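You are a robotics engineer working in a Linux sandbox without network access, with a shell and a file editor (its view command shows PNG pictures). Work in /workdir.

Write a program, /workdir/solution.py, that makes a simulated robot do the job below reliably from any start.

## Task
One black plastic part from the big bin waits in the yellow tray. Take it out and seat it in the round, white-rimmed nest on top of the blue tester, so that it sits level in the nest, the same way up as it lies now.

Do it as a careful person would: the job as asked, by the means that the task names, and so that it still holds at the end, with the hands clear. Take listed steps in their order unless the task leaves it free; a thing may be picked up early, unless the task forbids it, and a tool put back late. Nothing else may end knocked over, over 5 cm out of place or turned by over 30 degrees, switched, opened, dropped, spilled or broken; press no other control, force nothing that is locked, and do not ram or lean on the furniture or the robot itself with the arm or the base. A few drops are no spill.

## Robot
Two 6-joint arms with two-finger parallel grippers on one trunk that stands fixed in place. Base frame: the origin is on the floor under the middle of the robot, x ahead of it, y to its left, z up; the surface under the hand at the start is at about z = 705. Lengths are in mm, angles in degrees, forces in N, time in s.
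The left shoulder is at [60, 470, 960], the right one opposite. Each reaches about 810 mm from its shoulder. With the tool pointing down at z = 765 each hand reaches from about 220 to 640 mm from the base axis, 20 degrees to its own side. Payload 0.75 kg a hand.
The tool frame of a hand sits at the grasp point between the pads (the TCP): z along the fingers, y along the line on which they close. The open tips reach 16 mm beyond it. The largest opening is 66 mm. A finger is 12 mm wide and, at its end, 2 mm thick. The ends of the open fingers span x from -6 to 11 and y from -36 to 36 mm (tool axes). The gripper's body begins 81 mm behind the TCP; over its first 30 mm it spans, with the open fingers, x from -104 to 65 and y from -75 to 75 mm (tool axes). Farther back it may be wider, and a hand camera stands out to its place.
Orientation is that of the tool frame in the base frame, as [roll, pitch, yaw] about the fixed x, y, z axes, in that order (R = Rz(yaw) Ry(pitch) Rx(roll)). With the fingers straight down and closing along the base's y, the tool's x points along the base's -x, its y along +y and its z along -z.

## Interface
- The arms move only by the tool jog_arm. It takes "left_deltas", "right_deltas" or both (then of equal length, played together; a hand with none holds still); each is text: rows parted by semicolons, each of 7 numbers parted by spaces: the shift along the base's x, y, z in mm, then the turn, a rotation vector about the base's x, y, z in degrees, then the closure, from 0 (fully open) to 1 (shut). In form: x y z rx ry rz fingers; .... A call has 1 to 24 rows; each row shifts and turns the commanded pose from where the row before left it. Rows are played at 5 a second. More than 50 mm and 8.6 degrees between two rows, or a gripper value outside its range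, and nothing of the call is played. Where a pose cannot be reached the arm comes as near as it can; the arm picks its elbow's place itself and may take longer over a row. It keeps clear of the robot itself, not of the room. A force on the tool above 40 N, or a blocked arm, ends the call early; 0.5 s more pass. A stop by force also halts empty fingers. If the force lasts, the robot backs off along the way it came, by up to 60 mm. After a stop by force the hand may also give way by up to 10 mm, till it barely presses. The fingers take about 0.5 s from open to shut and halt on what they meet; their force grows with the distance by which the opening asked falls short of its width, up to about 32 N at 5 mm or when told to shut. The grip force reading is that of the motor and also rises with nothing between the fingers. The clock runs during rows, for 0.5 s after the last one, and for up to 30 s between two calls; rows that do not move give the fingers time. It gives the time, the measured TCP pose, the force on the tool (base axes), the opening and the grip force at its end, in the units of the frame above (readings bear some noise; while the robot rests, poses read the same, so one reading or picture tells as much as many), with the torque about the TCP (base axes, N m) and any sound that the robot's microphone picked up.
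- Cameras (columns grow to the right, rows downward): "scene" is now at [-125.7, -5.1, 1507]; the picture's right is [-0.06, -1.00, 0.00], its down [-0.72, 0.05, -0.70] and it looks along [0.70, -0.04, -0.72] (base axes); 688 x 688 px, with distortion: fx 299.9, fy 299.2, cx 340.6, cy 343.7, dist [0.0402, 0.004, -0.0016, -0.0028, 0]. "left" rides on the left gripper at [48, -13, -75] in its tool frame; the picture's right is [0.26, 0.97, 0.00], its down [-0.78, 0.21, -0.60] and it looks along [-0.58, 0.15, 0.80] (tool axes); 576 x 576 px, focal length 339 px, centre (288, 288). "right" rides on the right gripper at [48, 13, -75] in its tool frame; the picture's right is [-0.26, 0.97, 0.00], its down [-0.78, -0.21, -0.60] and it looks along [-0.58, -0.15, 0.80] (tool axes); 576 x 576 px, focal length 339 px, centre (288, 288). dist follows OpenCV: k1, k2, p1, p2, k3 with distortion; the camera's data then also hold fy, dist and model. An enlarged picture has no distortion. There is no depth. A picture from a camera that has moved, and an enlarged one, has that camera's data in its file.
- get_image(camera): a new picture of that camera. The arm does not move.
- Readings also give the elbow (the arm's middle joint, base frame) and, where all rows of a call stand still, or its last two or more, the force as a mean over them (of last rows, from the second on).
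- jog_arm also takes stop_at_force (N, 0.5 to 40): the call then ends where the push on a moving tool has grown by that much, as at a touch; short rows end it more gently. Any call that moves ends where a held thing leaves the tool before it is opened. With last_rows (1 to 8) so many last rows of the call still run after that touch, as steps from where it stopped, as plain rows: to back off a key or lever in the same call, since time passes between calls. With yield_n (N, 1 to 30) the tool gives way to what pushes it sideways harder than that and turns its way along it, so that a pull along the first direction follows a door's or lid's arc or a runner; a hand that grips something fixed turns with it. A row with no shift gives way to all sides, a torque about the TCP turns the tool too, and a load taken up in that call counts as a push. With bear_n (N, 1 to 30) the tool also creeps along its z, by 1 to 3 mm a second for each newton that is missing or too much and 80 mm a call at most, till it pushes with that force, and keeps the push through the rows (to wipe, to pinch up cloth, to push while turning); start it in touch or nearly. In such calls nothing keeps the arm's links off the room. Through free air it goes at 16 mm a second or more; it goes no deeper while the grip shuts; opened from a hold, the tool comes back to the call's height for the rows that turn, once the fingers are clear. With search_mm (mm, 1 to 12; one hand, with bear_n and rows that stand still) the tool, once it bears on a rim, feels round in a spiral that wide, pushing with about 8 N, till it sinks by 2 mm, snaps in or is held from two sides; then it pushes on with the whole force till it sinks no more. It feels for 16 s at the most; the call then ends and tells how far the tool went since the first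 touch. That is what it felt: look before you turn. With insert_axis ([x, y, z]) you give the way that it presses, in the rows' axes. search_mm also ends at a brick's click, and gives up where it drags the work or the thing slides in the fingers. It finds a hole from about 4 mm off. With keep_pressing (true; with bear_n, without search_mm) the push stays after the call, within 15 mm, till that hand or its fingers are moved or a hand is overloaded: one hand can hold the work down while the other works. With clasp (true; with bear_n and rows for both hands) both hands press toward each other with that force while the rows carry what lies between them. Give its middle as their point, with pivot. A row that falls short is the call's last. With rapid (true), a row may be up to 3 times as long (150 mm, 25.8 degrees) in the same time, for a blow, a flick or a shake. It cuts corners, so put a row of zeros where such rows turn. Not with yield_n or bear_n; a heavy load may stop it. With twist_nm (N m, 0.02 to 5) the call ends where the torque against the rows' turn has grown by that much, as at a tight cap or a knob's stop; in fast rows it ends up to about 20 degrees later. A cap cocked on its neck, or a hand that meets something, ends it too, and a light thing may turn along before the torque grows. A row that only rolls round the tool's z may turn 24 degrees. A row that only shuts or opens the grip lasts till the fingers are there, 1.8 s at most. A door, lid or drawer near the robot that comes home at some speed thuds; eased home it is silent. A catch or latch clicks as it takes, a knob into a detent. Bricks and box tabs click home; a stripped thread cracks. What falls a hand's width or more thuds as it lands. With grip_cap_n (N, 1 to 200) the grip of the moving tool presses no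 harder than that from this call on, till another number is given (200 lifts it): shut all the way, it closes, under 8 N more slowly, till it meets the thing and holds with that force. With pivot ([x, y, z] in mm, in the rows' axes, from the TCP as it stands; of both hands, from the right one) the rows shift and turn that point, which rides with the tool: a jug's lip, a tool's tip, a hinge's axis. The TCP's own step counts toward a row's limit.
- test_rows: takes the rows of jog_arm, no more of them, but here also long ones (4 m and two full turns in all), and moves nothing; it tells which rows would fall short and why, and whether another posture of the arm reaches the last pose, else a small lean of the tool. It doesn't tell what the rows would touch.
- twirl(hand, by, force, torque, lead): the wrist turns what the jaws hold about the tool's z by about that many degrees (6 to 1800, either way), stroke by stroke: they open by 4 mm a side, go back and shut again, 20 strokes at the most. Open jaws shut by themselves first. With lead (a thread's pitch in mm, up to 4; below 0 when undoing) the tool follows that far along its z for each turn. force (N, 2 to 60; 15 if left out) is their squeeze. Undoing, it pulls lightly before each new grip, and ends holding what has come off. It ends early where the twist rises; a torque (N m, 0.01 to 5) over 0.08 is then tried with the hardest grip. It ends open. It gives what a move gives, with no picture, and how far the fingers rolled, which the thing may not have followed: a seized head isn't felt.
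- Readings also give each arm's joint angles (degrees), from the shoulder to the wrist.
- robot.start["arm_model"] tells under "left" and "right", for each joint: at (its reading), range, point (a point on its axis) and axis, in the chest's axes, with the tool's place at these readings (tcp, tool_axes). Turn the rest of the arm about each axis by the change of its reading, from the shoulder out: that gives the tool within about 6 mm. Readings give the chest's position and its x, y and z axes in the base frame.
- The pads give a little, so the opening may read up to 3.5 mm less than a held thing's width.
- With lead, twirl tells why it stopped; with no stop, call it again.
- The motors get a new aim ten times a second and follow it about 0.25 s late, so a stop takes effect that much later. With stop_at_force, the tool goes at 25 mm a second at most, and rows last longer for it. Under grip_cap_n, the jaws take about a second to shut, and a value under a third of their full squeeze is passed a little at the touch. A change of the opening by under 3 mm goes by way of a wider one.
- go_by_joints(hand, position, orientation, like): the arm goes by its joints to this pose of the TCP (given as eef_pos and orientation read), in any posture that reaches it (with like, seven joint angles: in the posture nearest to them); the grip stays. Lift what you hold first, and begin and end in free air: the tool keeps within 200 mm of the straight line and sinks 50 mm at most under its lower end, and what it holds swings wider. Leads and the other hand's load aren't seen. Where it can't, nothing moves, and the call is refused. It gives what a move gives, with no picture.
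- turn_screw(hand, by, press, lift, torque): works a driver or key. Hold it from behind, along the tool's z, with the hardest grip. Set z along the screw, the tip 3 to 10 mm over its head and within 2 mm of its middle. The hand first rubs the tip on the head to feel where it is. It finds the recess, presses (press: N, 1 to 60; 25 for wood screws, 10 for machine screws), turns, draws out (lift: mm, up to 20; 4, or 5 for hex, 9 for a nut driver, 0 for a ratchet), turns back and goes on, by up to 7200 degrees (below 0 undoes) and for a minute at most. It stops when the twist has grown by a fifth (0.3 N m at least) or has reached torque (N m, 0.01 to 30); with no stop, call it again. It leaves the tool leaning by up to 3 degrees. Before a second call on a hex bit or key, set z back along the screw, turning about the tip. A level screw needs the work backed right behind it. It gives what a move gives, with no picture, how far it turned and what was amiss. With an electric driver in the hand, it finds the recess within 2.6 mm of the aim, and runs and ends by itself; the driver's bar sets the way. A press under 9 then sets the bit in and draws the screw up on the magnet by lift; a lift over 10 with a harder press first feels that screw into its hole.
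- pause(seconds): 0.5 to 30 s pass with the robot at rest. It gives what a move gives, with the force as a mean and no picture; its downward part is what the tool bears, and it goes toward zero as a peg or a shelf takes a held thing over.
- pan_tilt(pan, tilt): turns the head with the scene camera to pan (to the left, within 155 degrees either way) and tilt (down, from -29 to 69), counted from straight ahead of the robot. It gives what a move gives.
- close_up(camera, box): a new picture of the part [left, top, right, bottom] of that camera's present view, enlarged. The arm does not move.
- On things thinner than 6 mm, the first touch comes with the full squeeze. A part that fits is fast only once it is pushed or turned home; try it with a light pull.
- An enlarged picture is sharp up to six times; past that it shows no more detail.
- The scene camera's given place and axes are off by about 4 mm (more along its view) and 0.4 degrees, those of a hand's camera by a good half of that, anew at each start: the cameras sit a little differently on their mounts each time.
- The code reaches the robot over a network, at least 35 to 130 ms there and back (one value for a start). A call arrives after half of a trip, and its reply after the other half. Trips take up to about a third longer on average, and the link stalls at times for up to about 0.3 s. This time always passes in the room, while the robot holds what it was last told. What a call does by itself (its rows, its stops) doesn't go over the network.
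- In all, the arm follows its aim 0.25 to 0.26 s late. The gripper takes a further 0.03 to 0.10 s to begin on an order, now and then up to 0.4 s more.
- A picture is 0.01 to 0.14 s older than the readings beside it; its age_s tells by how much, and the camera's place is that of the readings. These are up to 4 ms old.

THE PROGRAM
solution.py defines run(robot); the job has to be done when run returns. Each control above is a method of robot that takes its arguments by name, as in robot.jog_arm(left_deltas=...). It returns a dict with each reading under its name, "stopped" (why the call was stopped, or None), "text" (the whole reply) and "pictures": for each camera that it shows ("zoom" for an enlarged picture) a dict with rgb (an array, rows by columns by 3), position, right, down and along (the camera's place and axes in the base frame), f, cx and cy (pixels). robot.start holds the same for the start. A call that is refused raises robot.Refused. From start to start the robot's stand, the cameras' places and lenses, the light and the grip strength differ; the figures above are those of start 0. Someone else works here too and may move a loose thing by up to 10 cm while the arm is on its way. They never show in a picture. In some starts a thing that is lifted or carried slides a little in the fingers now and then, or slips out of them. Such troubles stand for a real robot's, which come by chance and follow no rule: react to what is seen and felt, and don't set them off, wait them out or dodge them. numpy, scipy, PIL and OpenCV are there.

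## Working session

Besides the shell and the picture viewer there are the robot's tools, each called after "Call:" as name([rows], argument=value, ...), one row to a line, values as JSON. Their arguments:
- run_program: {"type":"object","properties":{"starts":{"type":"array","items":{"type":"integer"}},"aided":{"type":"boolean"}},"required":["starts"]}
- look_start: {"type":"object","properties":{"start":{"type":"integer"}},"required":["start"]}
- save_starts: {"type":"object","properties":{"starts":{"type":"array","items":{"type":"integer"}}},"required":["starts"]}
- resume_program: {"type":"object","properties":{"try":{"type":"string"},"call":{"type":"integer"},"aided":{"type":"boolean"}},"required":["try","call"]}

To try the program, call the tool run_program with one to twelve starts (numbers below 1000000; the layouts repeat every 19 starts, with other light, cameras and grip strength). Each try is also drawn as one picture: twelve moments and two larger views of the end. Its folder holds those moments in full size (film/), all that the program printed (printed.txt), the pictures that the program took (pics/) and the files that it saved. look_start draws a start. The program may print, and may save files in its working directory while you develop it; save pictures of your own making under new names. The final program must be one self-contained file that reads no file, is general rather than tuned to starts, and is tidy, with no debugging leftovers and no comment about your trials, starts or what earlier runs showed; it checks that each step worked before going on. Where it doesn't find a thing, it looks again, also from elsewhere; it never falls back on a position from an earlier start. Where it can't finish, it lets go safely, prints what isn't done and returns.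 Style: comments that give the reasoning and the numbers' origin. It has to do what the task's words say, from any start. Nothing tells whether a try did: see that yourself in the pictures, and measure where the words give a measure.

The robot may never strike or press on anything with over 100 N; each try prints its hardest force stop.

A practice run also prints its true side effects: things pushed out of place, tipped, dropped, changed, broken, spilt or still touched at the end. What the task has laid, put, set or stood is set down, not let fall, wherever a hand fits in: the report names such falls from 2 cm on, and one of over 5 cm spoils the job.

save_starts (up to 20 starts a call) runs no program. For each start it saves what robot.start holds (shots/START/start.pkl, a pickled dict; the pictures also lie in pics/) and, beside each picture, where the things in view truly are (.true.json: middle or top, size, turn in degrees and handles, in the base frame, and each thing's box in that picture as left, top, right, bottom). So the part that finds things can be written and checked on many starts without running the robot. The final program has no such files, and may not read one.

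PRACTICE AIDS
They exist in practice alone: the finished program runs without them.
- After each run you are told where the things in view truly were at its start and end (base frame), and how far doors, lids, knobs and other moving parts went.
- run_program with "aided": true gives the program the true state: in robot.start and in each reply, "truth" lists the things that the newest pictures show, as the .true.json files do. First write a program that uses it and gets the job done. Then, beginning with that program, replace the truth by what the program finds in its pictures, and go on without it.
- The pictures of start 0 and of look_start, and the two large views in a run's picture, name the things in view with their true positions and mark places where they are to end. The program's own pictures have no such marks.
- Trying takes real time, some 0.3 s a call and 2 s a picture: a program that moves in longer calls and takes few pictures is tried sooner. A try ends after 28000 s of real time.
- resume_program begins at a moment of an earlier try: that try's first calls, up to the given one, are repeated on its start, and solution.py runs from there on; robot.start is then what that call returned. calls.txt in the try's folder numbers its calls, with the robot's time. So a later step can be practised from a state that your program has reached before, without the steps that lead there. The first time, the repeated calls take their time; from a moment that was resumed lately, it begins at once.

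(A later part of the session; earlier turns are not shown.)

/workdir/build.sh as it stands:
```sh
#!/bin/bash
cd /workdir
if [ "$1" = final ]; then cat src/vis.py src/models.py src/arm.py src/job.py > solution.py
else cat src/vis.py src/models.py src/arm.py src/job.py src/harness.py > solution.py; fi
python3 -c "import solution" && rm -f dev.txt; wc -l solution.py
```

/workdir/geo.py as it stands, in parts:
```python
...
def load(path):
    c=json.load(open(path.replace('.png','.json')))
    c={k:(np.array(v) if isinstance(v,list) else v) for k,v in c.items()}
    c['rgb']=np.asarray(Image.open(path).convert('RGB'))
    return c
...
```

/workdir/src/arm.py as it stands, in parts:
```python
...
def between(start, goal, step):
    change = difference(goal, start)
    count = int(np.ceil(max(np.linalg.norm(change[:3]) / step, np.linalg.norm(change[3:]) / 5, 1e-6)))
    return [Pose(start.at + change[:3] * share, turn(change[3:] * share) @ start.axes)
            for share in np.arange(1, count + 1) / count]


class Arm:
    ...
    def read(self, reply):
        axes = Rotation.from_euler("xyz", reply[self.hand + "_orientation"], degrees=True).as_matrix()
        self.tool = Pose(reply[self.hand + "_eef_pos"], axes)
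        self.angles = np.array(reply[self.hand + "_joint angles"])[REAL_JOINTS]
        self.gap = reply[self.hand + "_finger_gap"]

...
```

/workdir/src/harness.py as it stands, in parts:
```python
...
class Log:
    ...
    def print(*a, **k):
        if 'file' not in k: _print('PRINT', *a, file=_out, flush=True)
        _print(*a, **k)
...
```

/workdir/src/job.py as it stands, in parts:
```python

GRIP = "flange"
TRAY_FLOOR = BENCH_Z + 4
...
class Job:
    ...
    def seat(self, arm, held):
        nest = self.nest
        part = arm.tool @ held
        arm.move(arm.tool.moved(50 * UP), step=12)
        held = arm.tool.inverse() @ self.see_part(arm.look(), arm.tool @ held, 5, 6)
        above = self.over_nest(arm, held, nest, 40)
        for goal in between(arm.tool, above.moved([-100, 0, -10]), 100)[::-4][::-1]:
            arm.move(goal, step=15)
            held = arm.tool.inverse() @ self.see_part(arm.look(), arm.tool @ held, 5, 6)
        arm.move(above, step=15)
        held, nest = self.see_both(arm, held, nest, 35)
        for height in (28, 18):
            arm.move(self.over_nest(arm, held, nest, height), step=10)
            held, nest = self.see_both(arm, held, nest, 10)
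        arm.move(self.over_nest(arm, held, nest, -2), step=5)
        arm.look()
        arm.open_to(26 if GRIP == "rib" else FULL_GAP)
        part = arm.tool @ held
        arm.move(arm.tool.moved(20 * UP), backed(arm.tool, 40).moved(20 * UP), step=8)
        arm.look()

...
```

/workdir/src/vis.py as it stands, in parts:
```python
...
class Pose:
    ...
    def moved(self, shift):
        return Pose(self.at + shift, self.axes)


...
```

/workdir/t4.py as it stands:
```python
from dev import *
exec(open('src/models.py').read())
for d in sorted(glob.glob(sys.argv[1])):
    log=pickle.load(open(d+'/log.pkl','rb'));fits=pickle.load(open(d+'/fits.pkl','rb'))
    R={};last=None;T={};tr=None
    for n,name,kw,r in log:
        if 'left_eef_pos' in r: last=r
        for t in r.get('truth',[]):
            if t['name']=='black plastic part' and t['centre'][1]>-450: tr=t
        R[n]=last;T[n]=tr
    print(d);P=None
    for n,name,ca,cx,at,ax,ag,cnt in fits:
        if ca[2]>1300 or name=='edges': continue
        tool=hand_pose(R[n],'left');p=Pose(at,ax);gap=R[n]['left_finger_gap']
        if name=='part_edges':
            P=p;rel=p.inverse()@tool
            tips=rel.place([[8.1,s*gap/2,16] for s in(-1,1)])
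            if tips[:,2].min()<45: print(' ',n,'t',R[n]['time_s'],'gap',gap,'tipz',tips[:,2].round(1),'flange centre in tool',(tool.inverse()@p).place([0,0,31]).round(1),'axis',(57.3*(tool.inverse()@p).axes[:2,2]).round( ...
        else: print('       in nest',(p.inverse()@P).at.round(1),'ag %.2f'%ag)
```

Call:
run_program(starts=[2,3,4], aided=true)

```text
start 2: the program ran to its end; ended at 42 s after 38 calls; force stops 0; side effects: none; picture: runs/009_start2/film.png
truly, at the start (base frame, mm): black plastic part middle [340.0, -90.0, 729.0], turned -90.0 degrees; tester nest top [485.0, 105.0, 748.0], turned -90.0 degrees; yellow test button middle [485.0, 185.0, 752.0], slid to -0.0 (shut 0.0, open 4.0); tester air valve middle [488.0, 270.0, 758.0], turned to 0.0 degrees (shut 0.0, open 90.0); yellow tray middle [340.0, -90.0, 722.0], turned -90.0 degrees; green tray middle [540.0, 435.0, 722.0], turned -90.0 degrees; parts scale tare button middle [452.0, -425.0, 724.0], slid to -0.0 (shut 0.0, open 2.0); parts scale middle [538.0, -370.0, 714.0], turned -90.0 degrees
truly, at the end (base frame, mm): black plastic part middle [484.0, 104.0, 768.0], turned -63.0 degrees; tester nest top [485.0, 105.0, 748.0], turned -90.0 degrees; parts scale tare button middle [452.0, -425.0, 724.0], slid to -0.0 (shut 0.0, open 2.0); tester air valve middle [488.0, 270.0, 758.0], turned to 0.0 degrees (shut 0.0, open 90.0); yellow test button middle [485.0, 185.0, 752.0], slid to -0.0 (shut 0.0, open 4.0); parts scale middle [538.0, -370.0, 714.0], turned -90.0 degrees; green tray middle [540.0, 435.0, 722.0], turned -90.0 degrees; black plastic part middle [502.0, -548.0, 729.0], turned -70.0 degrees; yellow tray middle [340.0, -90.0, 722.0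], turned -90.0 degrees; black plastic part middle [576.0, -550.0, 729.0], turned 30.0 degrees; black plastic part middle [500.0, -640.0, 729.0], turned -20.0 degrees; blue tray middle [540.0, -595.0, 722.0], turned -90.0 degrees
truly, parts that move: yellow test button slides from 0 (shut) to 4 (open) mm: -0 at the start, -0 to -0 on the way, -0 at the end; tester air valve turns from 0 (shut) to 90 (open) degrees: 0 at the start, 0 to 0 on the way, 0 at the end; parts scale tare button slides from 0 (shut) to 2 (open) mm: -0 at the start, -0 to -0 on the way, -0 at the end

start 3: the program ran to its end; ended at 42 s after 38 calls; force stops 0; side effects: none; picture: runs/009_start3/film.png
truly, at the start (base frame, mm): black plastic part middle [390.0, -90.0, 729.0], turned -90.0 degrees; tester nest top [535.0, 105.0, 748.0], turned -90.0 degrees; yellow tray middle [390.0, -90.0, 722.0], turned -90.0 degrees; yellow test button middle [535.0, 185.0, 752.0], slid to -0.0 (shut 0.0, open 4.0); tester air valve middle [538.0, 270.0, 758.0], turned to 0.0 degrees (shut 0.0, open 90.0); green tray middle [590.0, 435.0, 722.0], turned -90.0 degrees; parts scale tare button middle [502.0, -425.0, 724.0], slid to -0.0 (shut 0.0, open 2.0)
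truly, at the end (base frame, mm): black plastic part middle [537.0, 103.0, 768.0], turned -64.0 degrees; tester nest top [535.0, 105.0, 748.0], turned -90.0 degrees; parts scale tare button middle [502.0, -425.0, 724.0], slid to -0.0 (shut 0.0, open 2.0); tester air valve middle [538.0, 270.0, 758.0], turned to 0.0 degrees (shut 0.0, open 90.0); yellow test button middle [535.0, 185.0, 752.0], slid to -0.0 (shut 0.0, open 4.0); yellow tray middle [390.0, -90.0, 722.0], turned -90.0 degrees; parts scale middle [588.0, -370.0, 714.0], turned -90.0 degrees; green tray middle [590.0, 435.0, 722.0], turned -90.0 degrees
truly, parts that move: yellow test button slides from 0 (shut) to 4 (open) mm: -0 at the start, -0 to -0 on the way, -0 at the end; tester air valve turns from 0 (shut) to 90 (open) degrees: 0 at the start, 0 to 0 on the way, 0 at the end; parts scale tare button slides from 0 (shut) to 2 (open) mm: -0 at the start, -0 to -0 on the way, -0 at the end

start 4: the program ran to its end; ended at 42 s after 36 calls; force stops 0; side effects: none; picture: runs/009_start4/film.png
truly, at the start (base frame, mm): black plastic part middle [340.0, -140.0, 729.0], turned -90.0 degrees; tester nest top [485.0, 55.0, 748.0], turned -90.0 degrees; yellow tray middle [340.0, -140.0, 722.0], turned -90.0 degrees; yellow test button middle [485.0, 135.0, 752.0], slid to -0.0 (shut 0.0, open 4.0); tester air valve middle [488.0, 220.0, 758.0], turned to 0.0 degrees (shut 0.0, open 90.0)
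truly, at the end (base frame, mm): black plastic part middle [487.0, 54.0, 768.0], turned -64.0 degrees; tester nest top [485.0, 55.0, 748.0], turned -90.0 degrees; parts scale tare button middle [452.0, -475.0, 724.0], slid to -0.0 (shut 0.0, open 2.0); tester air valve middle [488.0, 220.0, 758.0], turned to 0.0 degrees (shut 0.0, open 90.0); yellow tray middle [340.0, -140.0, 722.0], turned -90.0 degrees; green tray middle [540.0, 385.0, 722.0], turned -90.0 degrees; parts scale middle [538.0, -420.0, 714.0], turned -90.0 degrees; yellow test button middle [485.0, 135.0, 752.0], slid to -0.0 (shut 0.0, open 4.0); black plastic part middle [502.0, -598.0, 729.0], turned -70.0 degrees
truly, parts that move: yellow test button slides from 0 (shut) to 4 (open) mm: -0 at the start, -0 to -0 on the way, -0 at the end; tester air valve turns from 0 (shut) to 90 (open) degrees: 0 at the start, 0 to 0 on the way, 0 at the end; parts scale tare button slides from 0 (shut) to 2 (open) mm: -0 at the start, -0 to -0 on the way, -0 at the end
```

```bash
cd /workdir; python3 t4.py 'runs/009_*' | cut -c1-150; grep -h '^move' runs/009_start2/dev.txt | cut -c1-100
```

```text
runs/009_start2
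  14 t 16.8 gap 66.0 tipz [32.3 32.5] flange centre in tool [ 6.4 -0.9 18. ] axis [-17.8   0.2] ag 0.94 [340.0, -90.0, 729.0] 0
  16 t 18.3 gap 66.0 tipz [20.  19.7] flange centre in tool [2.  0.9 6.3] axis [-17.9  -0.2] ag 0.97 [340.0, -90.0, 729.0] 0
  18 t 19.9 gap 59.6 tipz [19.4 19.2] flange centre in tool [1.8 1.1 5.7] axis [-18.   -0.3] ag 0.95 [341.0, -91.0, 729.0] 0
  20 t 21.8 gap 59.6 tipz [20.1 19.3] flange centre in tool [2.1 0.9 6. ] axis [-17.1  -0.8] ag 0.95 [339.0, -88.0, 773.0] 1
  22 t 23.3 gap 59.2 tipz [21.2 20.4] flange centre in tool [2.9 1.2 6.9] axis [-15.3  -0.8] ag 0.89 [349.0, -51.0, 782.0] 1
  24 t 26.4 gap 59.2 tipz [23.8 23.8] flange centre in tool [4.3 1.  9.5] axis [-12.7   0. ] ag 0.91 [377.0, 104.0, 800.0] 6
  26 t 28.6 gap 59.2 tipz [24.4 24.1] flange centre in tool [ 4.2  1.1 10. ] axis [-12.2  -0.2] ag 0.86 [479.0, 106.0, 809.0] 6
       in nest [-4.8 -0.8 42.5] ag 0.75
  28 t 29.9 gap 59.2 tipz [24.2 24.4] flange centre in tool [ 3.8  1.3 10.1] axis [-12.6   0.2] ag 0.83 [488.0, 105.0, 795.0] 1
       in nest [ 3.2 -0.9 27.8] ag 0.73
  30 t 31.3 gap 59.2 tipz [24.1 24.3] flange centre in tool [ 3.8  1.3 10. ] axis [-12.8   0.3] ag 0.86 [485.0, 104.0, 788.0] 1
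       in nest [-0.1 -1.4 20.3] ag 0.76
runs/009_start3
  14 t 16.3 gap 66.0 tipz [32.6 32.8] flange centre in tool [ 8.6  1.4 17.6] axis [-21.6   0.1] ag 0.96 [390.0, -90.0, 729.0] 0
  16 t 17.9 gap 66.0 tipz [19.7 19.8] flange centre in tool [4.2 0.9 5.4] axis [-21.9   0.1] ag 0.99 [390.0, -90.0, 729.0] 0
  18 t 19.6 gap 59.4 tipz [19.3 19.6] flange centre in tool [ 4.1 -0.   5.2] axis [-22.    0.3] ag 0.98 [389.0, -91.0, 729.0] 0
  20 t 21.5 gap 59.4 tipz [19.8 19.7] flange centre in tool [ 4.4 -0.2  5.4] axis [-21.1  -0. ] ag 0.93 [390.0, -86.0, 770.0] 1
  22 t 23.0 gap 59.4 tipz [19.6 20. ] flange centre in tool [ 4.5 -0.   5.4] axis [-20.8   0.3] ag 0.89 [398.0, -50.0, 778.0] 1
  24 t 26.4 gap 59.4 tipz [23.5 23.2] flange centre in tool [ 6.2 -0.1  8.5] axis [-19.9  -0.3] ag 0.62 [429.0, 110.0, 789.0] 5
  26 t 28.7 gap 59.4 tipz [25.4 25.1] flange centre in tool [ 6.5 -0.1 10.5] axis [-15.9  -0.3] ag 0.88 [529.0, 110.0, 806.0] 5
       in nest [-3.9  4.6 39.6] ag 0.72
  28 t 30.1 gap 59.4 tipz [25.5 25.3] flange centre in tool [ 6.6 -0.  10.6] axis [-15.7  -0.1] ag 0.94 [536.0, 106.0, 795.0] 0
       in nest [ 1.6  1.2 28.4] ag 0.70
  30 t 31.4 gap 59.4 tipz [28.3 28. ] flange centre in tool [ 7.5 -0.1 13.2] axis [-13.6  -0.3] ag 0.97 [535.0, 106.0, 780.0] 1
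       in nest [ 0.7  0.7 13.8] ag 0.79
runs/009_start4
  14 t 17.6 gap 66.0 tipz [34.9 35. ] flange centre in tool [ 9.5 -0.2 19.8] axis [-27.2   0.1] ag 0.94 [340.0, -140.0, 729.0] 0
  16 t 19.3 gap 66.0 tipz [15.2 15.1] flange centre in tool [-1.4 -1.7  3.1] axis [-25.8  -0. ] ag 0.93 [340.0, -140.0, 729.0] 0
  18 t 21.0 gap 59.8 tipz [15.4 15.2] flange centre in tool [-1.5 -0.2  3.2] axis [-25.4  -0.1] ag 0.96 [342.0, -140.0, 729.0] 0
  20 t 22.9 gap 59.8 tipz [15.5 15.2] flange centre in tool [-1.6 -0.3  3.4] axis [-25.6  -0.3] ag 0.84 [341.0, -139.0, 774.0] 1
  22 t 26.6 gap 59.2 tipz [18.2 17.7] flange centre in tool [-1.2 -0.5  6.2] axis [-27.9  -0.5] ag 0.79 [372.0, 55.0, 798.0] 5
  24 t 28.9 gap 59.2 tipz [17.5 17.6] flange centre in tool [-0.9  0.1  5.6] axis [-28.5   0.1] ag 0.74 [472.0, 54.0, 810.0] 4
       in nest [-15.3   0.2  43.4] ag 0.77
  26 t 30.5 gap 59.2 tipz [17.9 17.5] flange centre in tool [-0.7 -0.2  5.7] axis [-28.2  -0.4] ag 0.78 [485.0, 54.0, 796.0] 1
       in nest [-0.3 -1.2 29.8] ag 0.78
  28 t 31.8 gap 59.2 tipz [18.4 17.9] flange centre in tool [-1.  -0.1  6.3] axis [-27.5  -0.4] ag 0.89 [486.0, 56.0, 785.0] 1
       in nest [ 1.7  0.5 17.4] ag 0.84
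move 1 right [ 286.5 -361.5  979.1] err [-3.5 -1.6 -1.1  0.2  1.7 -0.2] gap 66.0 J [ 24.9 -17.  123.
move 2 left [287.5 360.9 980.1] err [-2.7  0.8 -0.1 -0.5  1.3  0.2] gap 66.0 J [ 24.8 -17.2 123.6   
move 7 left [323.5 -60.6 859.5] err [-2.9 -1.2 -1.  -0.6 -0.2 -0.6] gap 66.0 J [63.5 41.8 66.7  0.3 
move 9 left [343.6 -74.  782.8] err [ 0.1  1.1  1.  -0.  -0.1  0.3] gap 66.0 J [63.  54.6 57.1 -2.2 
move 11 left [348.6 -83.2 764.4] err [ 1.  -1.   1.7 -0.4 -0.1  0.1] gap 66.0 J [63.  58.8 52.4 -2.2
move 13 left [348.6 -83.2 749.8] err [ 0.5 -0.5 -0.8  0.  -0.2 -0.2] gap 66.0 J [63.  60.6 51.7 -2.2
move 15 left [346.7 -83.4 737.5] err [-1.2 -0.4  1.8 -0.1  0.3  0.1] gap 66.0 J [63.  61.9 51.6 -1.5
move 19 left [345.4 -82.2 780.7] err [-2.   2.3 -6.3  0.7  0.6  0. ] gap 59.6 J [63.  57.7 51.2 -1.3
move 21 left [354.5 -45.8 791.5] err [ 1.5 -1.9  3.9 -0.2 -0.3 -0.4] gap 59.2 J [60.8 49.5 65.5 -1.9
move 23 left [381.8 109.5 814. ] err [-1.8  0.3 -1.4  0.2  0.2 -0.1] gap 59.2 J [ 48.9  28.1 101.5  
move 25 left [482.7 110.6 823.9] err [-0.9  1.4 -1.5  0.1  0.1  0.3] gap 59.2 J [40.1 38.3 80.4  1.1
move 27 left [492.8 107.9 810.2] err [ 2.3 -0.2  1.  -0.3 -0.6  0.1] gap 59.2 J [40.2 44.7 69.9 -0.9
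move 29 left [490.  107.1 802.7] err [ 0.5 -1.5  2.2 -0.2 -0.1 -0. ] gap 59.2 J [40.6 45.2 70.4 -1.4
move 31 left [489.5 107.9 783.2] err [-0.1 -1.3  2.8 -0.3  0.   0.1] gap 59.2 J [40.5 46.8 71.6 -1.5
move 34 left [483.4 113.2 839.5] err [ 1.4 -0.9  0.7 -0.3 -0.2  0.1] gap 66.0 J [40.6 40.1 72.5 -1.7
move 36 left [290.1 361.5 982.7] err [-0.1  1.4  2.5  0.6  1.   0.2] gap 66.0 J [ 25.3 -16.9 122.7  
```

```bash
cd /workdir; sed -i 's/GRIP = "flange"/GRIP = "rib"/' src/job.py; python3 - <<'EOF'
s=open('/workdir/src/job.py').read()
s=s.replace("""        for goal in between(arm.tool, above.moved([-100, 0, -10]), 100)[::-4][::-1]:""","""        for goal in between(arm.tool, above.moved([-100, 0, -10]), 100)[::-3][::-1]:""")
open('/workdir/src/job.py','w').write(s)
EOF
./build.sh
```

```text
709 solution.py
```

Call:
run_program(starts=[2,7,8,9,10,11,12,13,14,15,16,17], aided=true)

```text
start 2: the program ran to its end; ended at 44 s after 42 calls; force stops 0; side effects: none; picture: runs/010_start2/film.png
truly, at the start (base frame, mm): black plastic part middle [340.0, -90.0, 729.0], turned -90.0 degrees; tester nest top [485.0, 105.0, 748.0], turned -90.0 degrees; yellow test button middle [485.0, 185.0, 752.0], slid to -0.0 (shut 0.0, open 4.0); tester air valve middle [488.0, 270.0, 758.0], turned to 0.0 degrees (shut 0.0, open 90.0); yellow tray middle [340.0, -90.0, 722.0], turned -90.0 degrees; green tray middle [540.0, 435.0, 722.0], turned -90.0 degrees; parts scale tare button middle [452.0, -425.0, 724.0], slid to -0.0 (shut 0.0, open 2.0); parts scale middle [538.0, -370.0, 714.0], turned -90.0 degrees
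truly, at the end (base frame, mm): black plastic part middle [486.0, 107.0, 768.0], turned -39.0 degrees; tester nest top [485.0, 105.0, 748.0], turned -90.0 degrees; parts scale tare button middle [452.0, -425.0, 724.0], slid to -0.0 (shut 0.0, open 2.0); tester air valve middle [488.0, 270.0, 758.0], turned to 0.0 degrees (shut 0.0, open 90.0); yellow test button middle [485.0, 185.0, 752.0], slid to -0.0 (shut 0.0, open 4.0); parts scale middle [538.0, -370.0, 714.0], turned -90.0 degrees; green tray middle [540.0, 435.0, 722.0], turned -90.0 degrees; black plastic part middle [502.0, -548.0, 729.0], turned -70.0 degrees; yellow tray middle [340.0, -90.0, 722.0], turned -90.0 degrees; black plastic part middle [576.0, -550.0, 729.0], turned 30.0 degrees; black plastic part middle [500.0, -640.0, 729.0], turned -20.0 degrees; blue tray middle [540.0, -595.0, 722.0], turned -90.0 degrees
truly, parts that move: yellow test button slides from 0 (shut) to 4 (open) mm: -0 at the start, -0 to -0 on the way, -0 at the end; tester air valve turns from 0 (shut) to 90 (open) degrees: 0 at the start, 0 to 0 on the way, 0 at the end; parts scale tare button slides from 0 (shut) to 2 (open) mm: -0 at the start, -0 to -0 on the way, -0 at the end

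start 7: the program ran to its end; ended at 39 s after 32 calls; force stops 0; side effects: none; picture: runs/010_start7/film.png
truly, at the start (base frame, mm): black plastic part middle [390.0, -90.0, 729.0], turned -90.0 degrees; tester nest top [535.0, 105.0, 748.0], turned -90.0 degrees; yellow test button middle [535.0, 185.0, 752.0], slid to -0.0 (shut 0.0, open 4.0); tester air valve middle [538.0, 270.0, 758.0], turned to 0.0 degrees (shut 0.0, open 90.0); yellow tray middle [390.0, -90.0, 722.0], turned -90.0 degrees; green tray middle [590.0, 435.0, 722.0], turned -90.0 degrees
truly, at the end (base frame, mm): black plastic part middle [741.0, 141.0, 733.0], turned -115.0 degrees; tester nest top [535.0, 105.0, 748.0], turned -90.0 degrees; tester air valve middle [538.0, 270.0, 758.0], turned to 0.0 degrees (shut 0.0, open 90.0); parts scale tare button middle [502.0, -425.0, 724.0], slid to -0.0 (shut 0.0, open 2.0); yellow test button middle [535.0, 185.0, 752.0], slid to -0.0 (shut 0.0, open 4.0); yellow tray middle [390.0, -90.0, 722.0], turned -90.0 degrees; green tray middle [590.0, 435.0, 722.0], turned -90.0 degrees; parts scale middle [588.0, -370.0, 714.0], turned -90.0 degrees
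truly, parts that move: yellow test button slides from 0 (shut) to 4 (open) mm: -0 at the start, -0 to -0 on the way, -0 at the end; tester air valve turns from 0 (shut) to 90 (open) degrees: 0 at the start, 0 to 0 on the way, 0 at the end; parts scale tare button slides from 0 (shut) to 2 (open) mm: -0 at the start, -0 to -0 on the way, -0 at the end
trouble: nest not seen

start 8: the program ran to its end; ended at 42 s after 37 calls; force stops 0; side effects: none; picture: runs/010_start8/film.png
truly, at the start (base frame, mm): black plastic part middle [340.0, -140.0, 729.0], turned -90.0 degrees; tester nest top [485.0, 55.0, 748.0], turned -90.0 degrees; yellow test button middle [485.0, 135.0, 752.0], slid to -0.0 (shut 0.0, open 4.0); tester air valve middle [488.0, 220.0, 758.0], turned to 0.0 degrees (shut 0.0, open 90.0); yellow tray middle [340.0, -140.0, 722.0], turned -90.0 degrees; parts scale tare button middle [452.0, -475.0, 724.0], slid to -0.0 (shut 0.0, open 2.0); parts scale middle [538.0, -420.0, 714.0], turned -90.0 degrees; green tray middle [540.0, 385.0, 722.0], turned -90.0 degrees
truly, at the end (base frame, mm): black plastic part middle [486.0, 54.0, 768.0], turned -46.0 degrees; tester nest top [485.0, 55.0, 748.0], turned -90.0 degrees; parts scale tare button middle [452.0, -475.0, 724.0], slid to -0.0 (shut 0.0, open 2.0); tester air valve middle [488.0, 220.0, 758.0], turned to 0.0 degrees (shut 0.0, open 90.0); yellow tray middle [340.0, -140.0, 722.0], turned -90.0 degrees; parts scale middle [538.0, -420.0, 714.0], turned -90.0 degrees; green tray middle [540.0, 385.0, 722.0], turned -90.0 degrees; yellow test button middle [485.0, 135.0, 752.0], slid to -0.0 (shut 0.0, open 4.0); black plastic part middle [502.0,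 -598.0, 729.0], turned -70.0 degrees; black plastic part middle [576.0, -600.0, 729.0], turned 30.0 degrees
truly, parts that move: yellow test button slides from 0 (shut) to 4 (open) mm: -0 at the start, -0 to -0 on the way, -0 at the end; tester air valve turns from 0 (shut) to 90 (open) degrees: 0 at the start, 0 to 0 on the way, 0 at the end; parts scale tare button slides from 0 (shut) to 2 (open) mm: -0 at the start, -0 to -0 on the way, -0 at the end
trouble: stopped in row 6 (left hand): the held thing left the tool;

start 9: the program ran to its end; ended at 37 s after 31 calls; force stops 0; side effects: part is still touched; picture: runs/010_start9/film.png
truly, at the start (base frame, mm): black plastic part middle [290.0, -40.0, 729.0], turned -90.0 degrees; tester nest top [435.0, 155.0, 748.0], turned -90.0 degrees; yellow tray middle [290.0, -40.0, 722.0], turned -90.0 degrees; tester air valve middle [438.0, 320.0, 758.0], turned to 0.0 degrees (shut 0.0, open 90.0); yellow test button middle [435.0, 235.0, 752.0], slid to -0.0 (shut 0.0, open 4.0); green tray middle [490.0, 485.0, 722.0], turned -90.0 degrees; parts scale middle [488.0, -320.0, 714.0], turned -90.0 degrees
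truly, at the end (base frame, mm): black plastic part middle [100.0, 49.0, 702.0], turned -82.0 degrees; tester nest top [435.0, 155.0, 748.0], turned -90.0 degrees; tester air valve middle [438.0, 320.0, 758.0], turned to 0.0 degrees (shut 0.0, open 90.0); parts scale tare button middle [402.0, -375.0, 724.0], slid to -0.0 (shut 0.0, open 2.0); yellow test button middle [435.0, 235.0, 752.0], slid to -0.0 (shut 0.0, open 4.0); black plastic part middle [452.0, -498.0, 729.0], turned -70.0 degrees; parts scale middle [488.0, -320.0, 714.0], turned -90.0 degrees; green tray middle [490.0, 485.0, 722.0], turned -90.0 degrees; black plastic part middle [526.0, -500.0, 729.0], turned 30.0 degrees; black plastic part middle [450.0, -590.0, 729.0], turned -20.0 degrees; blue tray middle [490.0, -545.0, 722.0], turned -90.0 degrees; cracked plastic part middle [525.0, -588.0, 729.0], turned -20.0 degrees; yellow tray middle [290.0, -40.0, 722.0], turned -90.0 degrees
truly, parts that move: tester air valve turns from 0 (shut) to 90 (open) degrees: 0 at the start, 0 to 0 on the way, 0 at the end; yellow test button slides from 0 (shut) to 4 (open) mm: -0 at the start, -0 to -0 on the way, -0 at the end; parts scale tare button slides from 0 (shut) to 2 (open) mm: -0 at the start, -0 to -0 on the way, -0 at the end
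trouble: stopped in row 7 (left hand): the held thing left the tool;

start 10: the program ran to its end; ended at 44 s after 42 calls; force stops 0; side effects: none; picture: runs/010_start10/film.png
truly, at the start (base frame, mm): black plastic part middle [340.0, -90.0, 729.0], turned -90.0 degrees; tester nest top [485.0, 105.0, 748.0], turned -90.0 degrees; yellow test button middle [485.0, 185.0, 752.0], slid to -0.0 (shut 0.0, open 4.0); yellow tray middle [340.0, -90.0, 722.0], turned -90.0 degrees; tester air valve middle [488.0, 270.0, 758.0], turned to 0.0 degrees (shut 0.0, open 90.0); parts scale middle [538.0, -370.0, 714.0], turned -90.0 degrees; parts scale tare button middle [452.0, -425.0, 724.0], slid to -0.0 (shut 0.0, open 2.0); green tray middle [540.0, 435.0, 722.0], turned -90.0 degrees
truly, at the end (base frame, mm): black plastic part middle [485.0, 108.0, 768.0], turned -46.0 degrees; tester nest top [485.0, 105.0, 748.0], turned -90.0 degrees; parts scale tare button middle [452.0, -425.0, 724.0], slid to -0.0 (shut 0.0, open 2.0); tester air valve middle [488.0, 270.0, 758.0], turned to 0.0 degrees (shut 0.0, open 90.0); yellow test button middle [485.0, 185.0, 752.0], slid to -0.0 (shut 0.0, open 4.0); parts scale middle [538.0, -370.0, 714.0], turned -90.0 degrees; black plastic part middle [502.0, -548.0, 729.0], turned -70.0 degrees; green tray middle [540.0, 435.0, 722.0], turned -90.0 degrees; yellow tray middle [340.0, -90.0, 722.0], turned -90.0 degrees; black plastic part middle [500.0, -640.0, 729.0], turned -20.0 degrees; blue tray middle [540.0, -595.0, 722.0], turned -90.0 degrees
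truly, parts that move: yellow test button slides from 0 (shut) to 4 (open) mm: -0 at the start, -0 to -0 on the way, -0 at the end; tester air valve turns from 0 (shut) to 90 (open) degrees: 0 at the start, 0 to 0 on the way, 0 at the end; parts scale tare button slides from 0 (shut) to 2 (open) mm: -0 at the start, -0 to -0 on the way, -0 at the end

start 11: the program ran to its end; ended at 45 s after 42 calls; force stops 0; side effects: none; picture: runs/010_start11/film.png
truly, at the start (base frame, mm): black plastic part middle [390.0, -90.0, 729.0], turned -90.0 degrees; tester nest top [535.0, 105.0, 748.0], turned -90.0 degrees; yellow tray middle [390.0, -90.0, 722.0], turned -90.0 degrees; yellow test button middle [535.0, 185.0, 752.0], slid to -0.0 (shut 0.0, open 4.0); tester air valve middle [538.0, 270.0, 758.0], turned to 0.0 degrees (shut 0.0, open 90.0); parts scale tare button middle [502.0, -425.0, 724.0], slid to -0.0 (shut 0.0, open 2.0); parts scale middle [588.0, -370.0, 714.0], turned -90.0 degrees
truly, at the end (base frame, mm): black plastic part middle [536.0, 103.0, 768.0], turned -40.0 degrees; tester nest top [535.0, 105.0, 748.0], turned -90.0 degrees; parts scale tare button middle [502.0, -425.0, 724.0], slid to -0.0 (shut 0.0, open 2.0); tester air valve middle [538.0, 270.0, 758.0], turned to 0.0 degrees (shut 0.0, open 90.0); yellow test button middle [535.0, 185.0, 752.0], slid to -0.0 (shut 0.0, open 4.0); yellow tray middle [389.0, -90.0, 722.0], turned -90.0 degrees; parts scale middle [588.0, -370.0, 714.0], turned -90.0 degrees; green tray middle [590.0, 435.0, 722.0], turned -90.0 degrees
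truly, parts that move: yellow test button slides from 0 (shut) to 4 (open) mm: -0 at the start, -0 to -0 on the way, -0 at the end; tester air valve turns from 0 (shut) to 90 (open) degrees: 0 at the start, 0 to 0 on the way, 0 at the end; parts scale tare button slides from 0 (shut) to 2 (open) mm: -0 at the start, -0 to -0 on the way, -0 at the end

start 12: the program ran to its end; ended at 45 s after 42 calls; force stops 0; side effects: none; picture: runs/010_start12/film.png
truly, at the start (base frame, mm): black plastic part middle [290.0, -40.0, 729.0], turned -90.0 degrees; tester nest top [435.0, 155.0, 748.0], turned -90.0 degrees; tester air valve middle [438.0, 320.0, 758.0], turned to 0.0 degrees (shut 0.0, open 90.0); yellow tray middle [290.0, -40.0, 722.0], turned -90.0 degrees; yellow test button middle [435.0, 235.0, 752.0], slid to -0.0 (shut 0.0, open 4.0); green tray middle [490.0, 485.0, 722.0], turned -90.0 degrees; parts scale middle [488.0, -320.0, 714.0], turned -90.0 degrees; parts scale tare button middle [402.0, -375.0, 724.0], slid to -0.0 (shut 0.0, open 2.0)
truly, at the end (base frame, mm): black plastic part middle [436.0, 157.0, 768.0], turned -40.0 degrees; tester nest top [435.0, 155.0, 748.0], turned -90.0 degrees; tester air valve middle [438.0, 320.0, 758.0], turned to 0.0 degrees (shut 0.0, open 90.0); parts scale tare button middle [402.0, -375.0, 724.0], slid to -0.0 (shut 0.0, open 2.0); yellow test button middle [435.0, 235.0, 752.0], slid to -0.0 (shut 0.0, open 4.0); black plastic part middle [452.0, -498.0, 729.0], turned -70.0 degrees; parts scale middle [488.0, -320.0, 714.0], turned -90.0 degrees; green tray middle [490.0, 485.0, 722.0], turned -90.0 degrees; black plastic part middle [526.0, -500.0, 729.0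], turned 30.0 degrees; black plastic part middle [450.0, -590.0, 729.0], turned -20.0 degrees; blue tray middle [490.0, -545.0, 722.0], turned -90.0 degrees; cracked plastic part middle [525.0, -588.0, 729.0], turned -20.0 degrees; yellow tray middle [290.0, -40.0, 722.0], turned -90.0 degrees
truly, parts that move: tester air valve turns from 0 (shut) to 90 (open) degrees: 0 at the start, 0 to 0 on the way, 0 at the end; yellow test button slides from 0 (shut) to 4 (open) mm: -0 at the start, -0 to -0 on the way, -0 at the end; parts scale tare button slides from 0 (shut) to 2 (open) mm: -0 at the start, -0 to -0 on the way, -0 at the end

start 13: the program ran to its end; ended at 45 s after 42 calls; force stops 0; side effects: none; picture: runs/010_start13/film.png
truly, at the start (base frame, mm): black plastic part middle [340.0, -90.0, 729.0], turned -90.0 degrees; tester nest top [485.0, 105.0, 748.0], turned -90.0 degrees; yellow tray middle [340.0, -90.0, 722.0], turned -90.0 degrees; parts scale middle [538.0, -370.0, 714.0], turned -90.0 degrees; parts scale tare button middle [452.0, -425.0, 724.0], slid to -0.0 (shut 0.0, open 2.0); yellow test button middle [485.0, 185.0, 752.0], slid to -0.0 (shut 0.0, open 4.0); tester air valve middle [488.0, 270.0, 758.0], turned to 0.0 degrees (shut 0.0, open 90.0)
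truly, at the end (base frame, mm): black plastic part middle [485.0, 107.0, 768.0], turned -26.0 degrees; tester nest top [485.0, 105.0, 748.0], turned -90.0 degrees; parts scale tare button middle [452.0, -425.0, 724.0], slid to -0.0 (shut 0.0, open 2.0); tester air valve middle [488.0, 270.0, 758.0], turned to 0.0 degrees (shut 0.0, open 90.0); yellow test button middle [485.0, 185.0, 752.0], slid to -0.0 (shut 0.0, open 4.0); parts scale middle [538.0, -370.0, 714.0], turned -90.0 degrees; green tray middle [540.0, 435.0, 722.0], turned -90.0 degrees; black plastic part middle [502.0, -548.0, 729.0], turned -70.0 degrees; yellow tray middle [340.0, -90.0, 722.0], turned -90.0 degrees; black plastic part middle [576.0, -550.0, 729.0], turned 30.0 degrees; black plastic part middle [500.0, -640.0, 729.0], turned -20.0 degrees; blue tray middle [540.0, -595.0, 722.0], turned -90.0 degrees
truly, parts that move: parts scale tare button slides from 0 (shut) to 2 (open) mm: -0 at the start, -0 to -0 on the way, -0 at the end; yellow test button slides from 0 (shut) to 4 (open) mm: -0 at the start, -0 to -0 on the way, -0 at the end; tester air valve turns from 0 (shut) to 90 (open) degrees: 0 at the start, 0 to 0 on the way, 0 at the end

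start 14: the program ran to its end; ended at 45 s after 42 calls; force stops 0; side effects: none; picture: runs/010_start14/film.png
truly, at the start (base frame, mm): black plastic part middle [390.0, -90.0, 729.0], turned -90.0 degrees; tester nest top [535.0, 105.0, 748.0], turned -90.0 degrees; yellow tray middle [390.0, -90.0, 722.0], turned -90.0 degrees; yellow test button middle [535.0, 185.0, 752.0], slid to -0.0 (shut 0.0, open 4.0); tester air valve middle [538.0, 270.0, 758.0], turned to 0.0 degrees (shut 0.0, open 90.0)
truly, at the end (base frame, mm): black plastic part middle [537.0, 103.0, 768.0], turned -37.0 degrees; tester nest top [535.0, 105.0, 748.0], turned -90.0 degrees; parts scale tare button middle [502.0, -425.0, 724.0], slid to -0.0 (shut 0.0, open 2.0); tester air valve middle [538.0, 270.0, 758.0], turned to 0.0 degrees (shut 0.0, open 90.0); yellow test button middle [535.0, 185.0, 752.0], slid to -0.0 (shut 0.0, open 4.0); yellow tray middle [390.0, -90.0, 722.0], turned -90.0 degrees; parts scale middle [588.0, -370.0, 714.0], turned -90.0 degrees; green tray middle [590.0, 435.0, 722.0], turned -90.0 degrees
truly, parts that move: yellow test button slides from 0 (shut) to 4 (open) mm: -0 at the start, -0 to -0 on the way, -0 at the end; tester air valve turns from 0 (shut) to 90 (open) degrees: 0 at the start, 0 to 0 on the way, 0 at the end; parts scale tare button slides from 0 (shut) to 2 (open) mm: -0 at the start, -0 to -0 on the way, -0 at the end

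start 15: the program ran to its end; ended at 45 s after 42 calls; force stops 0; side effects: none; picture: runs/010_start15/film.png
truly, at the start (base frame, mm): black plastic part middle [340.0, -90.0, 729.0], turned -90.0 degrees; tester nest top [485.0, 105.0, 748.0], turned -90.0 degrees; yellow test button middle [485.0, 185.0, 752.0], slid to -0.0 (shut 0.0, open 4.0); tester air valve middle [488.0, 270.0, 758.0], turned to 0.0 degrees (shut 0.0, open 90.0); yellow tray middle [340.0, -90.0, 722.0], turned -90.0 degrees
truly, at the end (base frame, mm): black plastic part middle [487.0, 107.0, 768.0], turned -47.0 degrees; tester nest top [485.0, 105.0, 748.0], turned -90.0 degrees; parts scale tare button middle [452.0, -425.0, 724.0], slid to -0.0 (shut 0.0, open 2.0); tester air valve middle [488.0, 270.0, 758.0], turned to 0.0 degrees (shut 0.0, open 90.0); yellow test button middle [485.0, 185.0, 752.0], slid to -0.0 (shut 0.0, open 4.0); parts scale middle [538.0, -370.0, 714.0], turned -90.0 degrees; green tray middle [540.0, 435.0, 722.0], turned -90.0 degrees; black plastic part middle [502.0, -548.0, 729.0], turned -70.0 degrees; yellow tray middle [340.0, -90.0, 722.0], turned -90.0 degrees; black plastic part middle [576.0, -550.0, 729.0], turned 30.0 degrees; black plastic part middle [500.0, -640.0, 729.0], turned -20.0 degrees; blue tray middle [540.0, -595.0, 722.0], turned -90.0 degrees
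truly, parts that move: yellow test button slides from 0 (shut) to 4 (open) mm: -0 at the start, -0 to -0 on the way, -0 at the end; tester air valve turns from 0 (shut) to 90 (open) degrees: 0 at the start, 0 to 0 on the way, 0 at the end; parts scale tare button slides from 0 (shut) to 2 (open) mm: -0 at the start, -0 to -0 on the way, -0 at the end

start 16: the program ran to its end; ended at 45 s after 42 calls; force stops 0; side effects: none; picture: runs/010_start16/film.png
truly, at the start (base frame, mm): black plastic part middle [390.0, -90.0, 729.0], turned -90.0 degrees; tester nest top [535.0, 105.0, 748.0], turned -90.0 degrees; yellow tray middle [390.0, -90.0, 722.0], turned -90.0 degrees; yellow test button middle [535.0, 185.0, 752.0], slid to -0.0 (shut 0.0, open 4.0); tester air valve middle [538.0, 270.0, 758.0], turned to 0.0 degrees (shut 0.0, open 90.0); parts scale tare button middle [502.0, -425.0, 724.0], slid to -0.0 (shut 0.0, open 2.0)
truly, at the end (base frame, mm): black plastic part middle [532.0, 104.0, 768.0], turned -36.0 degrees; tester nest top [535.0, 105.0, 748.0], turned -90.0 degrees; parts scale tare button middle [502.0, -425.0, 724.0], slid to -0.0 (shut 0.0, open 2.0); tester air valve middle [538.0, 270.0, 758.0], turned to 0.0 degrees (shut 0.0, open 90.0); yellow test button middle [535.0, 185.0, 752.0], slid to -0.0 (shut 0.0, open 4.0); yellow tray middle [390.0, -90.0, 722.0], turned -90.0 degrees; parts scale middle [588.0, -370.0, 714.0], turned -90.0 degrees; green tray middle [590.0, 435.0, 722.0], turned -90.0 degrees; black plastic part middle [552.0, -548.0, 729.0], turned -70.0 degrees
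truly, parts that move: yellow test button slides from 0 (shut) to 4 (open) mm: -0 at the start, -0 to -0 on the way, -0 at the end; tester air valve turns from 0 (shut) to 90 (open) degrees: 0 at the start, 0 to 0 on the way, 0 at the end; parts scale tare button slides from 0 (shut) to 2 (open) mm: -0 at the start, -0 to -0 on the way, -0 at the end

start 17: the program ran to its end; ended at 44 s after 42 calls; force stops 0; side effects: none; picture: runs/010_start17/film.png
truly, at the start (base frame, mm): black plastic part middle [340.0, -90.0, 729.0], turned -90.0 degrees; tester nest top [485.0, 105.0, 748.0], turned -90.0 degrees; yellow test button middle [485.0, 185.0, 752.0], slid to -0.0 (shut 0.0, open 4.0); tester air valve middle [488.0, 270.0, 758.0], turned to 0.0 degrees (shut 0.0, open 90.0); yellow tray middle [340.0, -90.0, 722.0], turned -90.0 degrees; green tray middle [540.0, 435.0, 722.0], turned -90.0 degrees; parts scale tare button middle [452.0, -425.0, 724.0], slid to -0.0 (shut 0.0, open 2.0); parts scale middle [538.0, -370.0, 714.0], turned -90.0 degrees
truly, at the end (base frame, mm): black plastic part middle [486.0, 104.0, 768.0], turned -39.0 degrees; tester nest top [485.0, 105.0, 748.0], turned -90.0 degrees; tester air valve middle [488.0, 270.0, 758.0], turned to 0.0 degrees (shut 0.0, open 90.0); parts scale tare button middle [452.0, -425.0, 724.0], slid to -0.0 (shut 0.0, open 2.0); yellow test button middle [485.0, 185.0, 752.0], slid to -0.0 (shut 0.0, open 4.0); parts scale middle [538.0, -370.0, 714.0], turned -90.0 degrees; green tray middle [540.0, 435.0, 722.0], turned -90.0 degrees; black plastic part middle [502.0, -548.0, 729.0], turned -70.0 degrees; yellow tray middle [340.0, -90.0, 722.0], turned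 -90.0 degrees; black plastic part middle [576.0, -550.0, 729.0], turned 30.0 degrees; black plastic part middle [500.0, -640.0, 729.0], turned -20.0 degrees; blue tray middle [540.0, -595.0, 722.0], turned -90.0 degrees
truly, parts that move: yellow test button slides from 0 (shut) to 4 (open) mm: -0 at the start, -0 to -0 on the way, -0 at the end; tester air valve turns from 0 (shut) to 90 (open) degrees: 0 at the start, 0 to 0 on the way, 0 at the end; parts scale tare button slides from 0 (shut) to 2 (open) mm: -0 at the start, -0 to -0 on the way, -0 at the end
```

```bash
cd /workdir; for i in 2 8 9; do python3 t4.py "runs/010_start$i" | grep -v "in nest" | cut -c1-150; done; for i in 7 8 9; do echo $i; grep -B4 -A4 -m1 PRINT runs/010_start$i/dev.txt | cut -c1-140; done; python3 - <<'EOF'
import pickle,glob
for d in sorted(glob.glob('runs/010_*')):
    log=pickle.load(open(d+'/log.pkl','rb'))
    print(d[-7:],[(r['left_finger_gap']) for n,name,kw,r in log if 'left_finger_gap' in r and r['left_finger_gap']<20],max(r.get('left_grasp_force',0) for n,name,kw,r in log))
EOF
```

```text
runs/010_start2
  16 t 18.5 gap 26.0 tipz [34.2 34.3] flange centre in tool [ 7.   0.8 19.8] axis [-18.2   0.3] ag 0.96 [340.0, -91.0, 729.0] 0
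  18 t 20.2 gap 5.4 tipz [34.6 34.6] flange centre in tool [ 7.1  1.3 20.1] axis [-18.8  -0. ] ag 0.97 [340.0, -92.0, 729.0] 0
  20 t 22.0 gap 5.4 tipz [34.8 34.7] flange centre in tool [ 7.4  1.1 20.2] axis [-17.8  -0.8] ag 1.00 [341.0, -90.0, 769.0] 1
  22 t 23.5 gap 5.4 tipz [35.  34.9] flange centre in tool [ 7.3  1.1 20.4] axis [-17.8  -1.1] ag 1.00 [349.0, -53.0, 778.0] 0
  24 t 25.1 gap 5.4 tipz [35. 35.] flange centre in tool [ 7.2  1.1 20.5] axis [-18.2  -0.8] ag 0.98 [357.0, -2.0, 785.0] 1
  26 t 26.8 gap 5.4 tipz [34.8 34.7] flange centre in tool [ 7.5  1.2 20.1] axis [-17.4  -0.3] ag 0.82 [368.0, 51.0, 795.0] 2
  28 t 28.5 gap 5.4 tipz [35.3 35.2] flange centre in tool [ 7.5  1.2 20.6] axis [-17.3  -0.6] ag 0.85 [378.0, 103.0, 805.0] 3
  30 t 30.7 gap 5.4 tipz [34.9 34.9] flange centre in tool [ 7.6  1.2 20.2] axis [-17.5  -0.4] ag 0.91 [479.0, 105.0, 814.0] 2
  32 t 32.3 gap 5.4 tipz [34.8 34.7] flange centre in tool [ 7.3  1.2 20.3] axis [-18.5  -0.7] ag 0.92 [486.0, 105.0, 794.0] 1
  34 t 33.4 gap 5.4 tipz [34.7 34.7] flange centre in tool [ 7.1  1.2 20.2] axis [-18.7  -0.4] ag 0.86 [486.0, 105.0, 788.0] 1
runs/010_start8
  16 t 18.1 gap 26.0 tipz [32.3 32.3] flange centre in tool [ 7.8 -0.3 17.7] axis [-29.9  -0.1] ag 0.94 [340.0, -140.0, 729.0] 0
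  18 t 19.7 gap 5.6 tipz [32.2 32.2] flange centre in tool [ 7.5 -0.  17.8] axis [-29.3  -0.1] ag 0.96 [341.0, -142.0, 729.0] 0
  20 t 21.6 gap 5.6 tipz [32.3 32.2] flange centre in tool [ 7.4 -0.  17.8] axis [-28.9  -0.4] ag 1.00 [338.0, -138.0, 767.0] 1
  22 t 22.8 gap 5.6 tipz [32.3 32.2] flange centre in tool [ 7.4 -0.  17.8] axis [-28.7  -0.5] ag 1.00 [344.0, -119.0, 775.0] 1
  24 t 24.7 gap 5.6 tipz [32.3 32.3] flange centre in tool [ 7.4 -0.1 17.9] axis [-28.7  -0.5] ag 0.95 [354.0, -59.0, 778.0] 2
  26 t 26.6 gap 4.8 tipz [39.4 39.4] flange centre in tool [11.3 -0.  23.9] axis [-28.6  -0.1] ag 0.94 [371.0, 4.0, 781.0] 2
  28 t 28.4 gap 4.8 tipz [39.6 39.6] flange centre in tool [11.1 -0.3 24.2] axis [-28.9  -0.6] ag 0.96 [384.0, 63.0, 791.0] 3
  30 t 30.7 gap 4.8 tipz [39.6 39.6] flange centre in tool [11.4 -0.1 24.1] axis [-28.6  -0.4] ag 0.95 [482.0, 66.0, 799.0] 3
  32 t 32.0 gap 4.8 tipz [39.7 39.7] flange centre in tool [11.4 -0.1 24.2] axis [-28.5  -0.4] ag 0.91 [487.0, 55.0, 795.0] 3
  34 t 33.3 gap 4.8 tipz [39.7 39.7] flange centre in tool [11.4 -0.1 24.2] axis [-28.5  -0.4] ag 0.90 [488.0, 53.0, 788.0] 2
runs/010_start9
  16 t 18.8 gap 26.0 tipz [31.4 31.6] flange centre in tool [ 7.5  0.2 16.7] axis [-18.5   0.4] ag 0.97 [290.0, -41.0, 729.0] 0
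  18 t 20.5 gap 5.5 tipz [31.7 31.7] flange centre in tool [ 7.6 -0.1 17. ] axis [-19.   -0.2] ag 0.95 [290.0, -41.0, 729.0] 0
  20 t 22.4 gap 5.5 tipz [32.  31.9] flange centre in tool [ 7.9 -0.2 17.1] axis [-17.9  -0.7] ag 0.98 [291.0, -40.0, 774.0] 1
  22 t 23.8 gap 5.5 tipz [32.  31.9] flange centre in tool [ 7.8 -0.3 17.1] axis [-18.1  -1.1] ag 0.98 [295.0, -19.0, 777.0] 1
  24 t 25.7 gap 5.5 tipz [32.2 32.1] flange centre in tool [ 7.7 -0.4 17.3] axis [-18.2  -1. ] ag 0.96 [309.0, 42.0, 783.0] 1
  26 t 27.7 gap 4.7 tipz [37.7 37.6] flange centre in tool [10.  -0.1 22.4] axis [-18.   -0.3] ag 0.86 [319.0, 101.0, 784.0] 2
  28 t 29.6 gap 4.7 tipz [38. 38.] flange centre in tool [10.  -0.1 22.8] axis [-18.   -0.3] ag 0.93 [337.0, 162.0, 792.0] 3
7
move 29 left [532.8 112.3 839.6] err [ 0.5  0.4  1.6  0.1 -0.2  0.4] gap 5.3 J [37.2 39.9 76.2 -0.4 38.6  0.5]
      TRUTH 30 part [533.0, 112.0, 807.0] -40.0 5
  fit 30 part_edges [532.7 112.5 789.5] up [-0.2 -0.2 57.3] moved [-0.2 -0.3  0.1] agree 0.90 54
  fit 30 nest_edges [533.9 100.7 748.3] up [-0.4 -0.3 57.3] moved [  1.9 -11.3   0.3] agree 0.44 81
PRINT trouble: nest not seen
open_to 31 66.0 -> 65.7
move 32 left [293.3 364.3 981. ] err [3.2 4.2 1.  1.  0.1 0.8] gap 65.7 J [ 25.  -16.9 123.1  -0.9  74.4   1. ]
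8
  fit 34 nest_edges [483.6  51.1 747.7] up [ 0.8 -0.7 57.3] moved [-0.5 -0.   0.3] agree 0.71 91
      TRUTH 35 part [486.0, 54.0, 768.0] -46.0 0
      STOP 35 stopped in row 6 (left hand): the held thing left the tool; the commanded pose is now the measured one
move 35 left [482.   51.2 807.7] err [-1.  -0.9  4.4 -0.1 -0.   0. ] gap 0.0 J [44.6 42.  80.4  1.4 29.  -1.3]
PRINT trouble: stopped in row 6 (left hand): the held thing left the tool; 
open_to 36 66.0 -> 66.0
move 37 left [289.5 357.9 982.6] err [-0.5 -2.   2.5  0.2  1.2 -0.2] gap 66.0 J [ 25.8 -16.6 122.5   0.3  75.3   0.4]
9
  fit 28 part_edges [335.5 157.2 773.5] up [ 0.1 -0.1 57.3] moved [ 0.1 -0.1 -0.3] agree 0.93 60
      TRUTH 29 part [123.0, 42.0, 726.0] -108.0 174
      STOP 29 stopped in row 7 (left hand): the held thing left the tool; the commanded pose is now the measured one
move 29 left [405.1 157.5 823.8] err [-30.8   2.6 -13.9   1.3   1.4   0.1] gap 0.0 J [ 42.2  24.6 105.3  -0.2  33.8   2.4]
PRINT trouble: stopped in row 7 (left hand): the held thing left the tool; 
      TRUTH 30 part [100.0, 49.0, 702.0] -82.0 74
open_to 30 66.0 -> 66.0
move 31 left [292.2 355.2 990.2] err [ 2.2 -4.7 10.4 -0.4 -0.6 -0.3] gap 66.0 J [ 26.3 -17.6 121.9   0.1  75.    0.9]
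start10 [5.2, 5.2, 5.2, 5.2, 5.2, 5.2, 5.2, 5.2, 5.2, 5.0] 33.4
start11 [5.4, 5.4, 5.4, 5.4, 5.4, 5.4, 5.4, 5.4, 5.4, 5.4] 26.6
start12 [5.5, 5.5, 5.5, 5.5, 5.5, 5.5, 5.5, 5.5, 5.5, 5.5] 33.3
start13 [5.5, 5.5, 5.5, 5.5, 5.5, 5.5, 5.5, 5.5, 5.5, 5.9] 31.5
start14 [5.3, 5.3, 5.3, 5.3, 5.3, 5.3, 5.3, 5.3, 5.3, 5.3] 33.6
start15 [5.5, 5.5, 5.5, 5.3, 5.3, 5.3, 5.3, 5.3, 5.3, 5.3] 30.6
start16 [5.2, 5.2, 5.2, 5.2, 5.2, 5.2, 5.2, 5.2, 5.2, 5.2] 33.6
start17 [5.5, 5.5, 5.5, 5.5, 5.5, 5.5, 4.8, 4.8, 4.8, 4.8] 33.6
_start2 [5.4, 5.4, 5.4, 5.4, 5.4, 5.4, 5.4, 5.4, 5.4, 5.4] 33.6
_start7 [5.3, 5.3, 5.3, 5.3, 5.3, 5.3, 5.3] 33.6
_start8 [5.6, 5.6, 5.6, 5.6, 4.8, 4.8, 4.8, 4.8, 4.8, 0.0] 29.3
_start9 [5.5, 5.5, 5.5, 5.5, 4.7, 4.7, 0.0] 33.4
```

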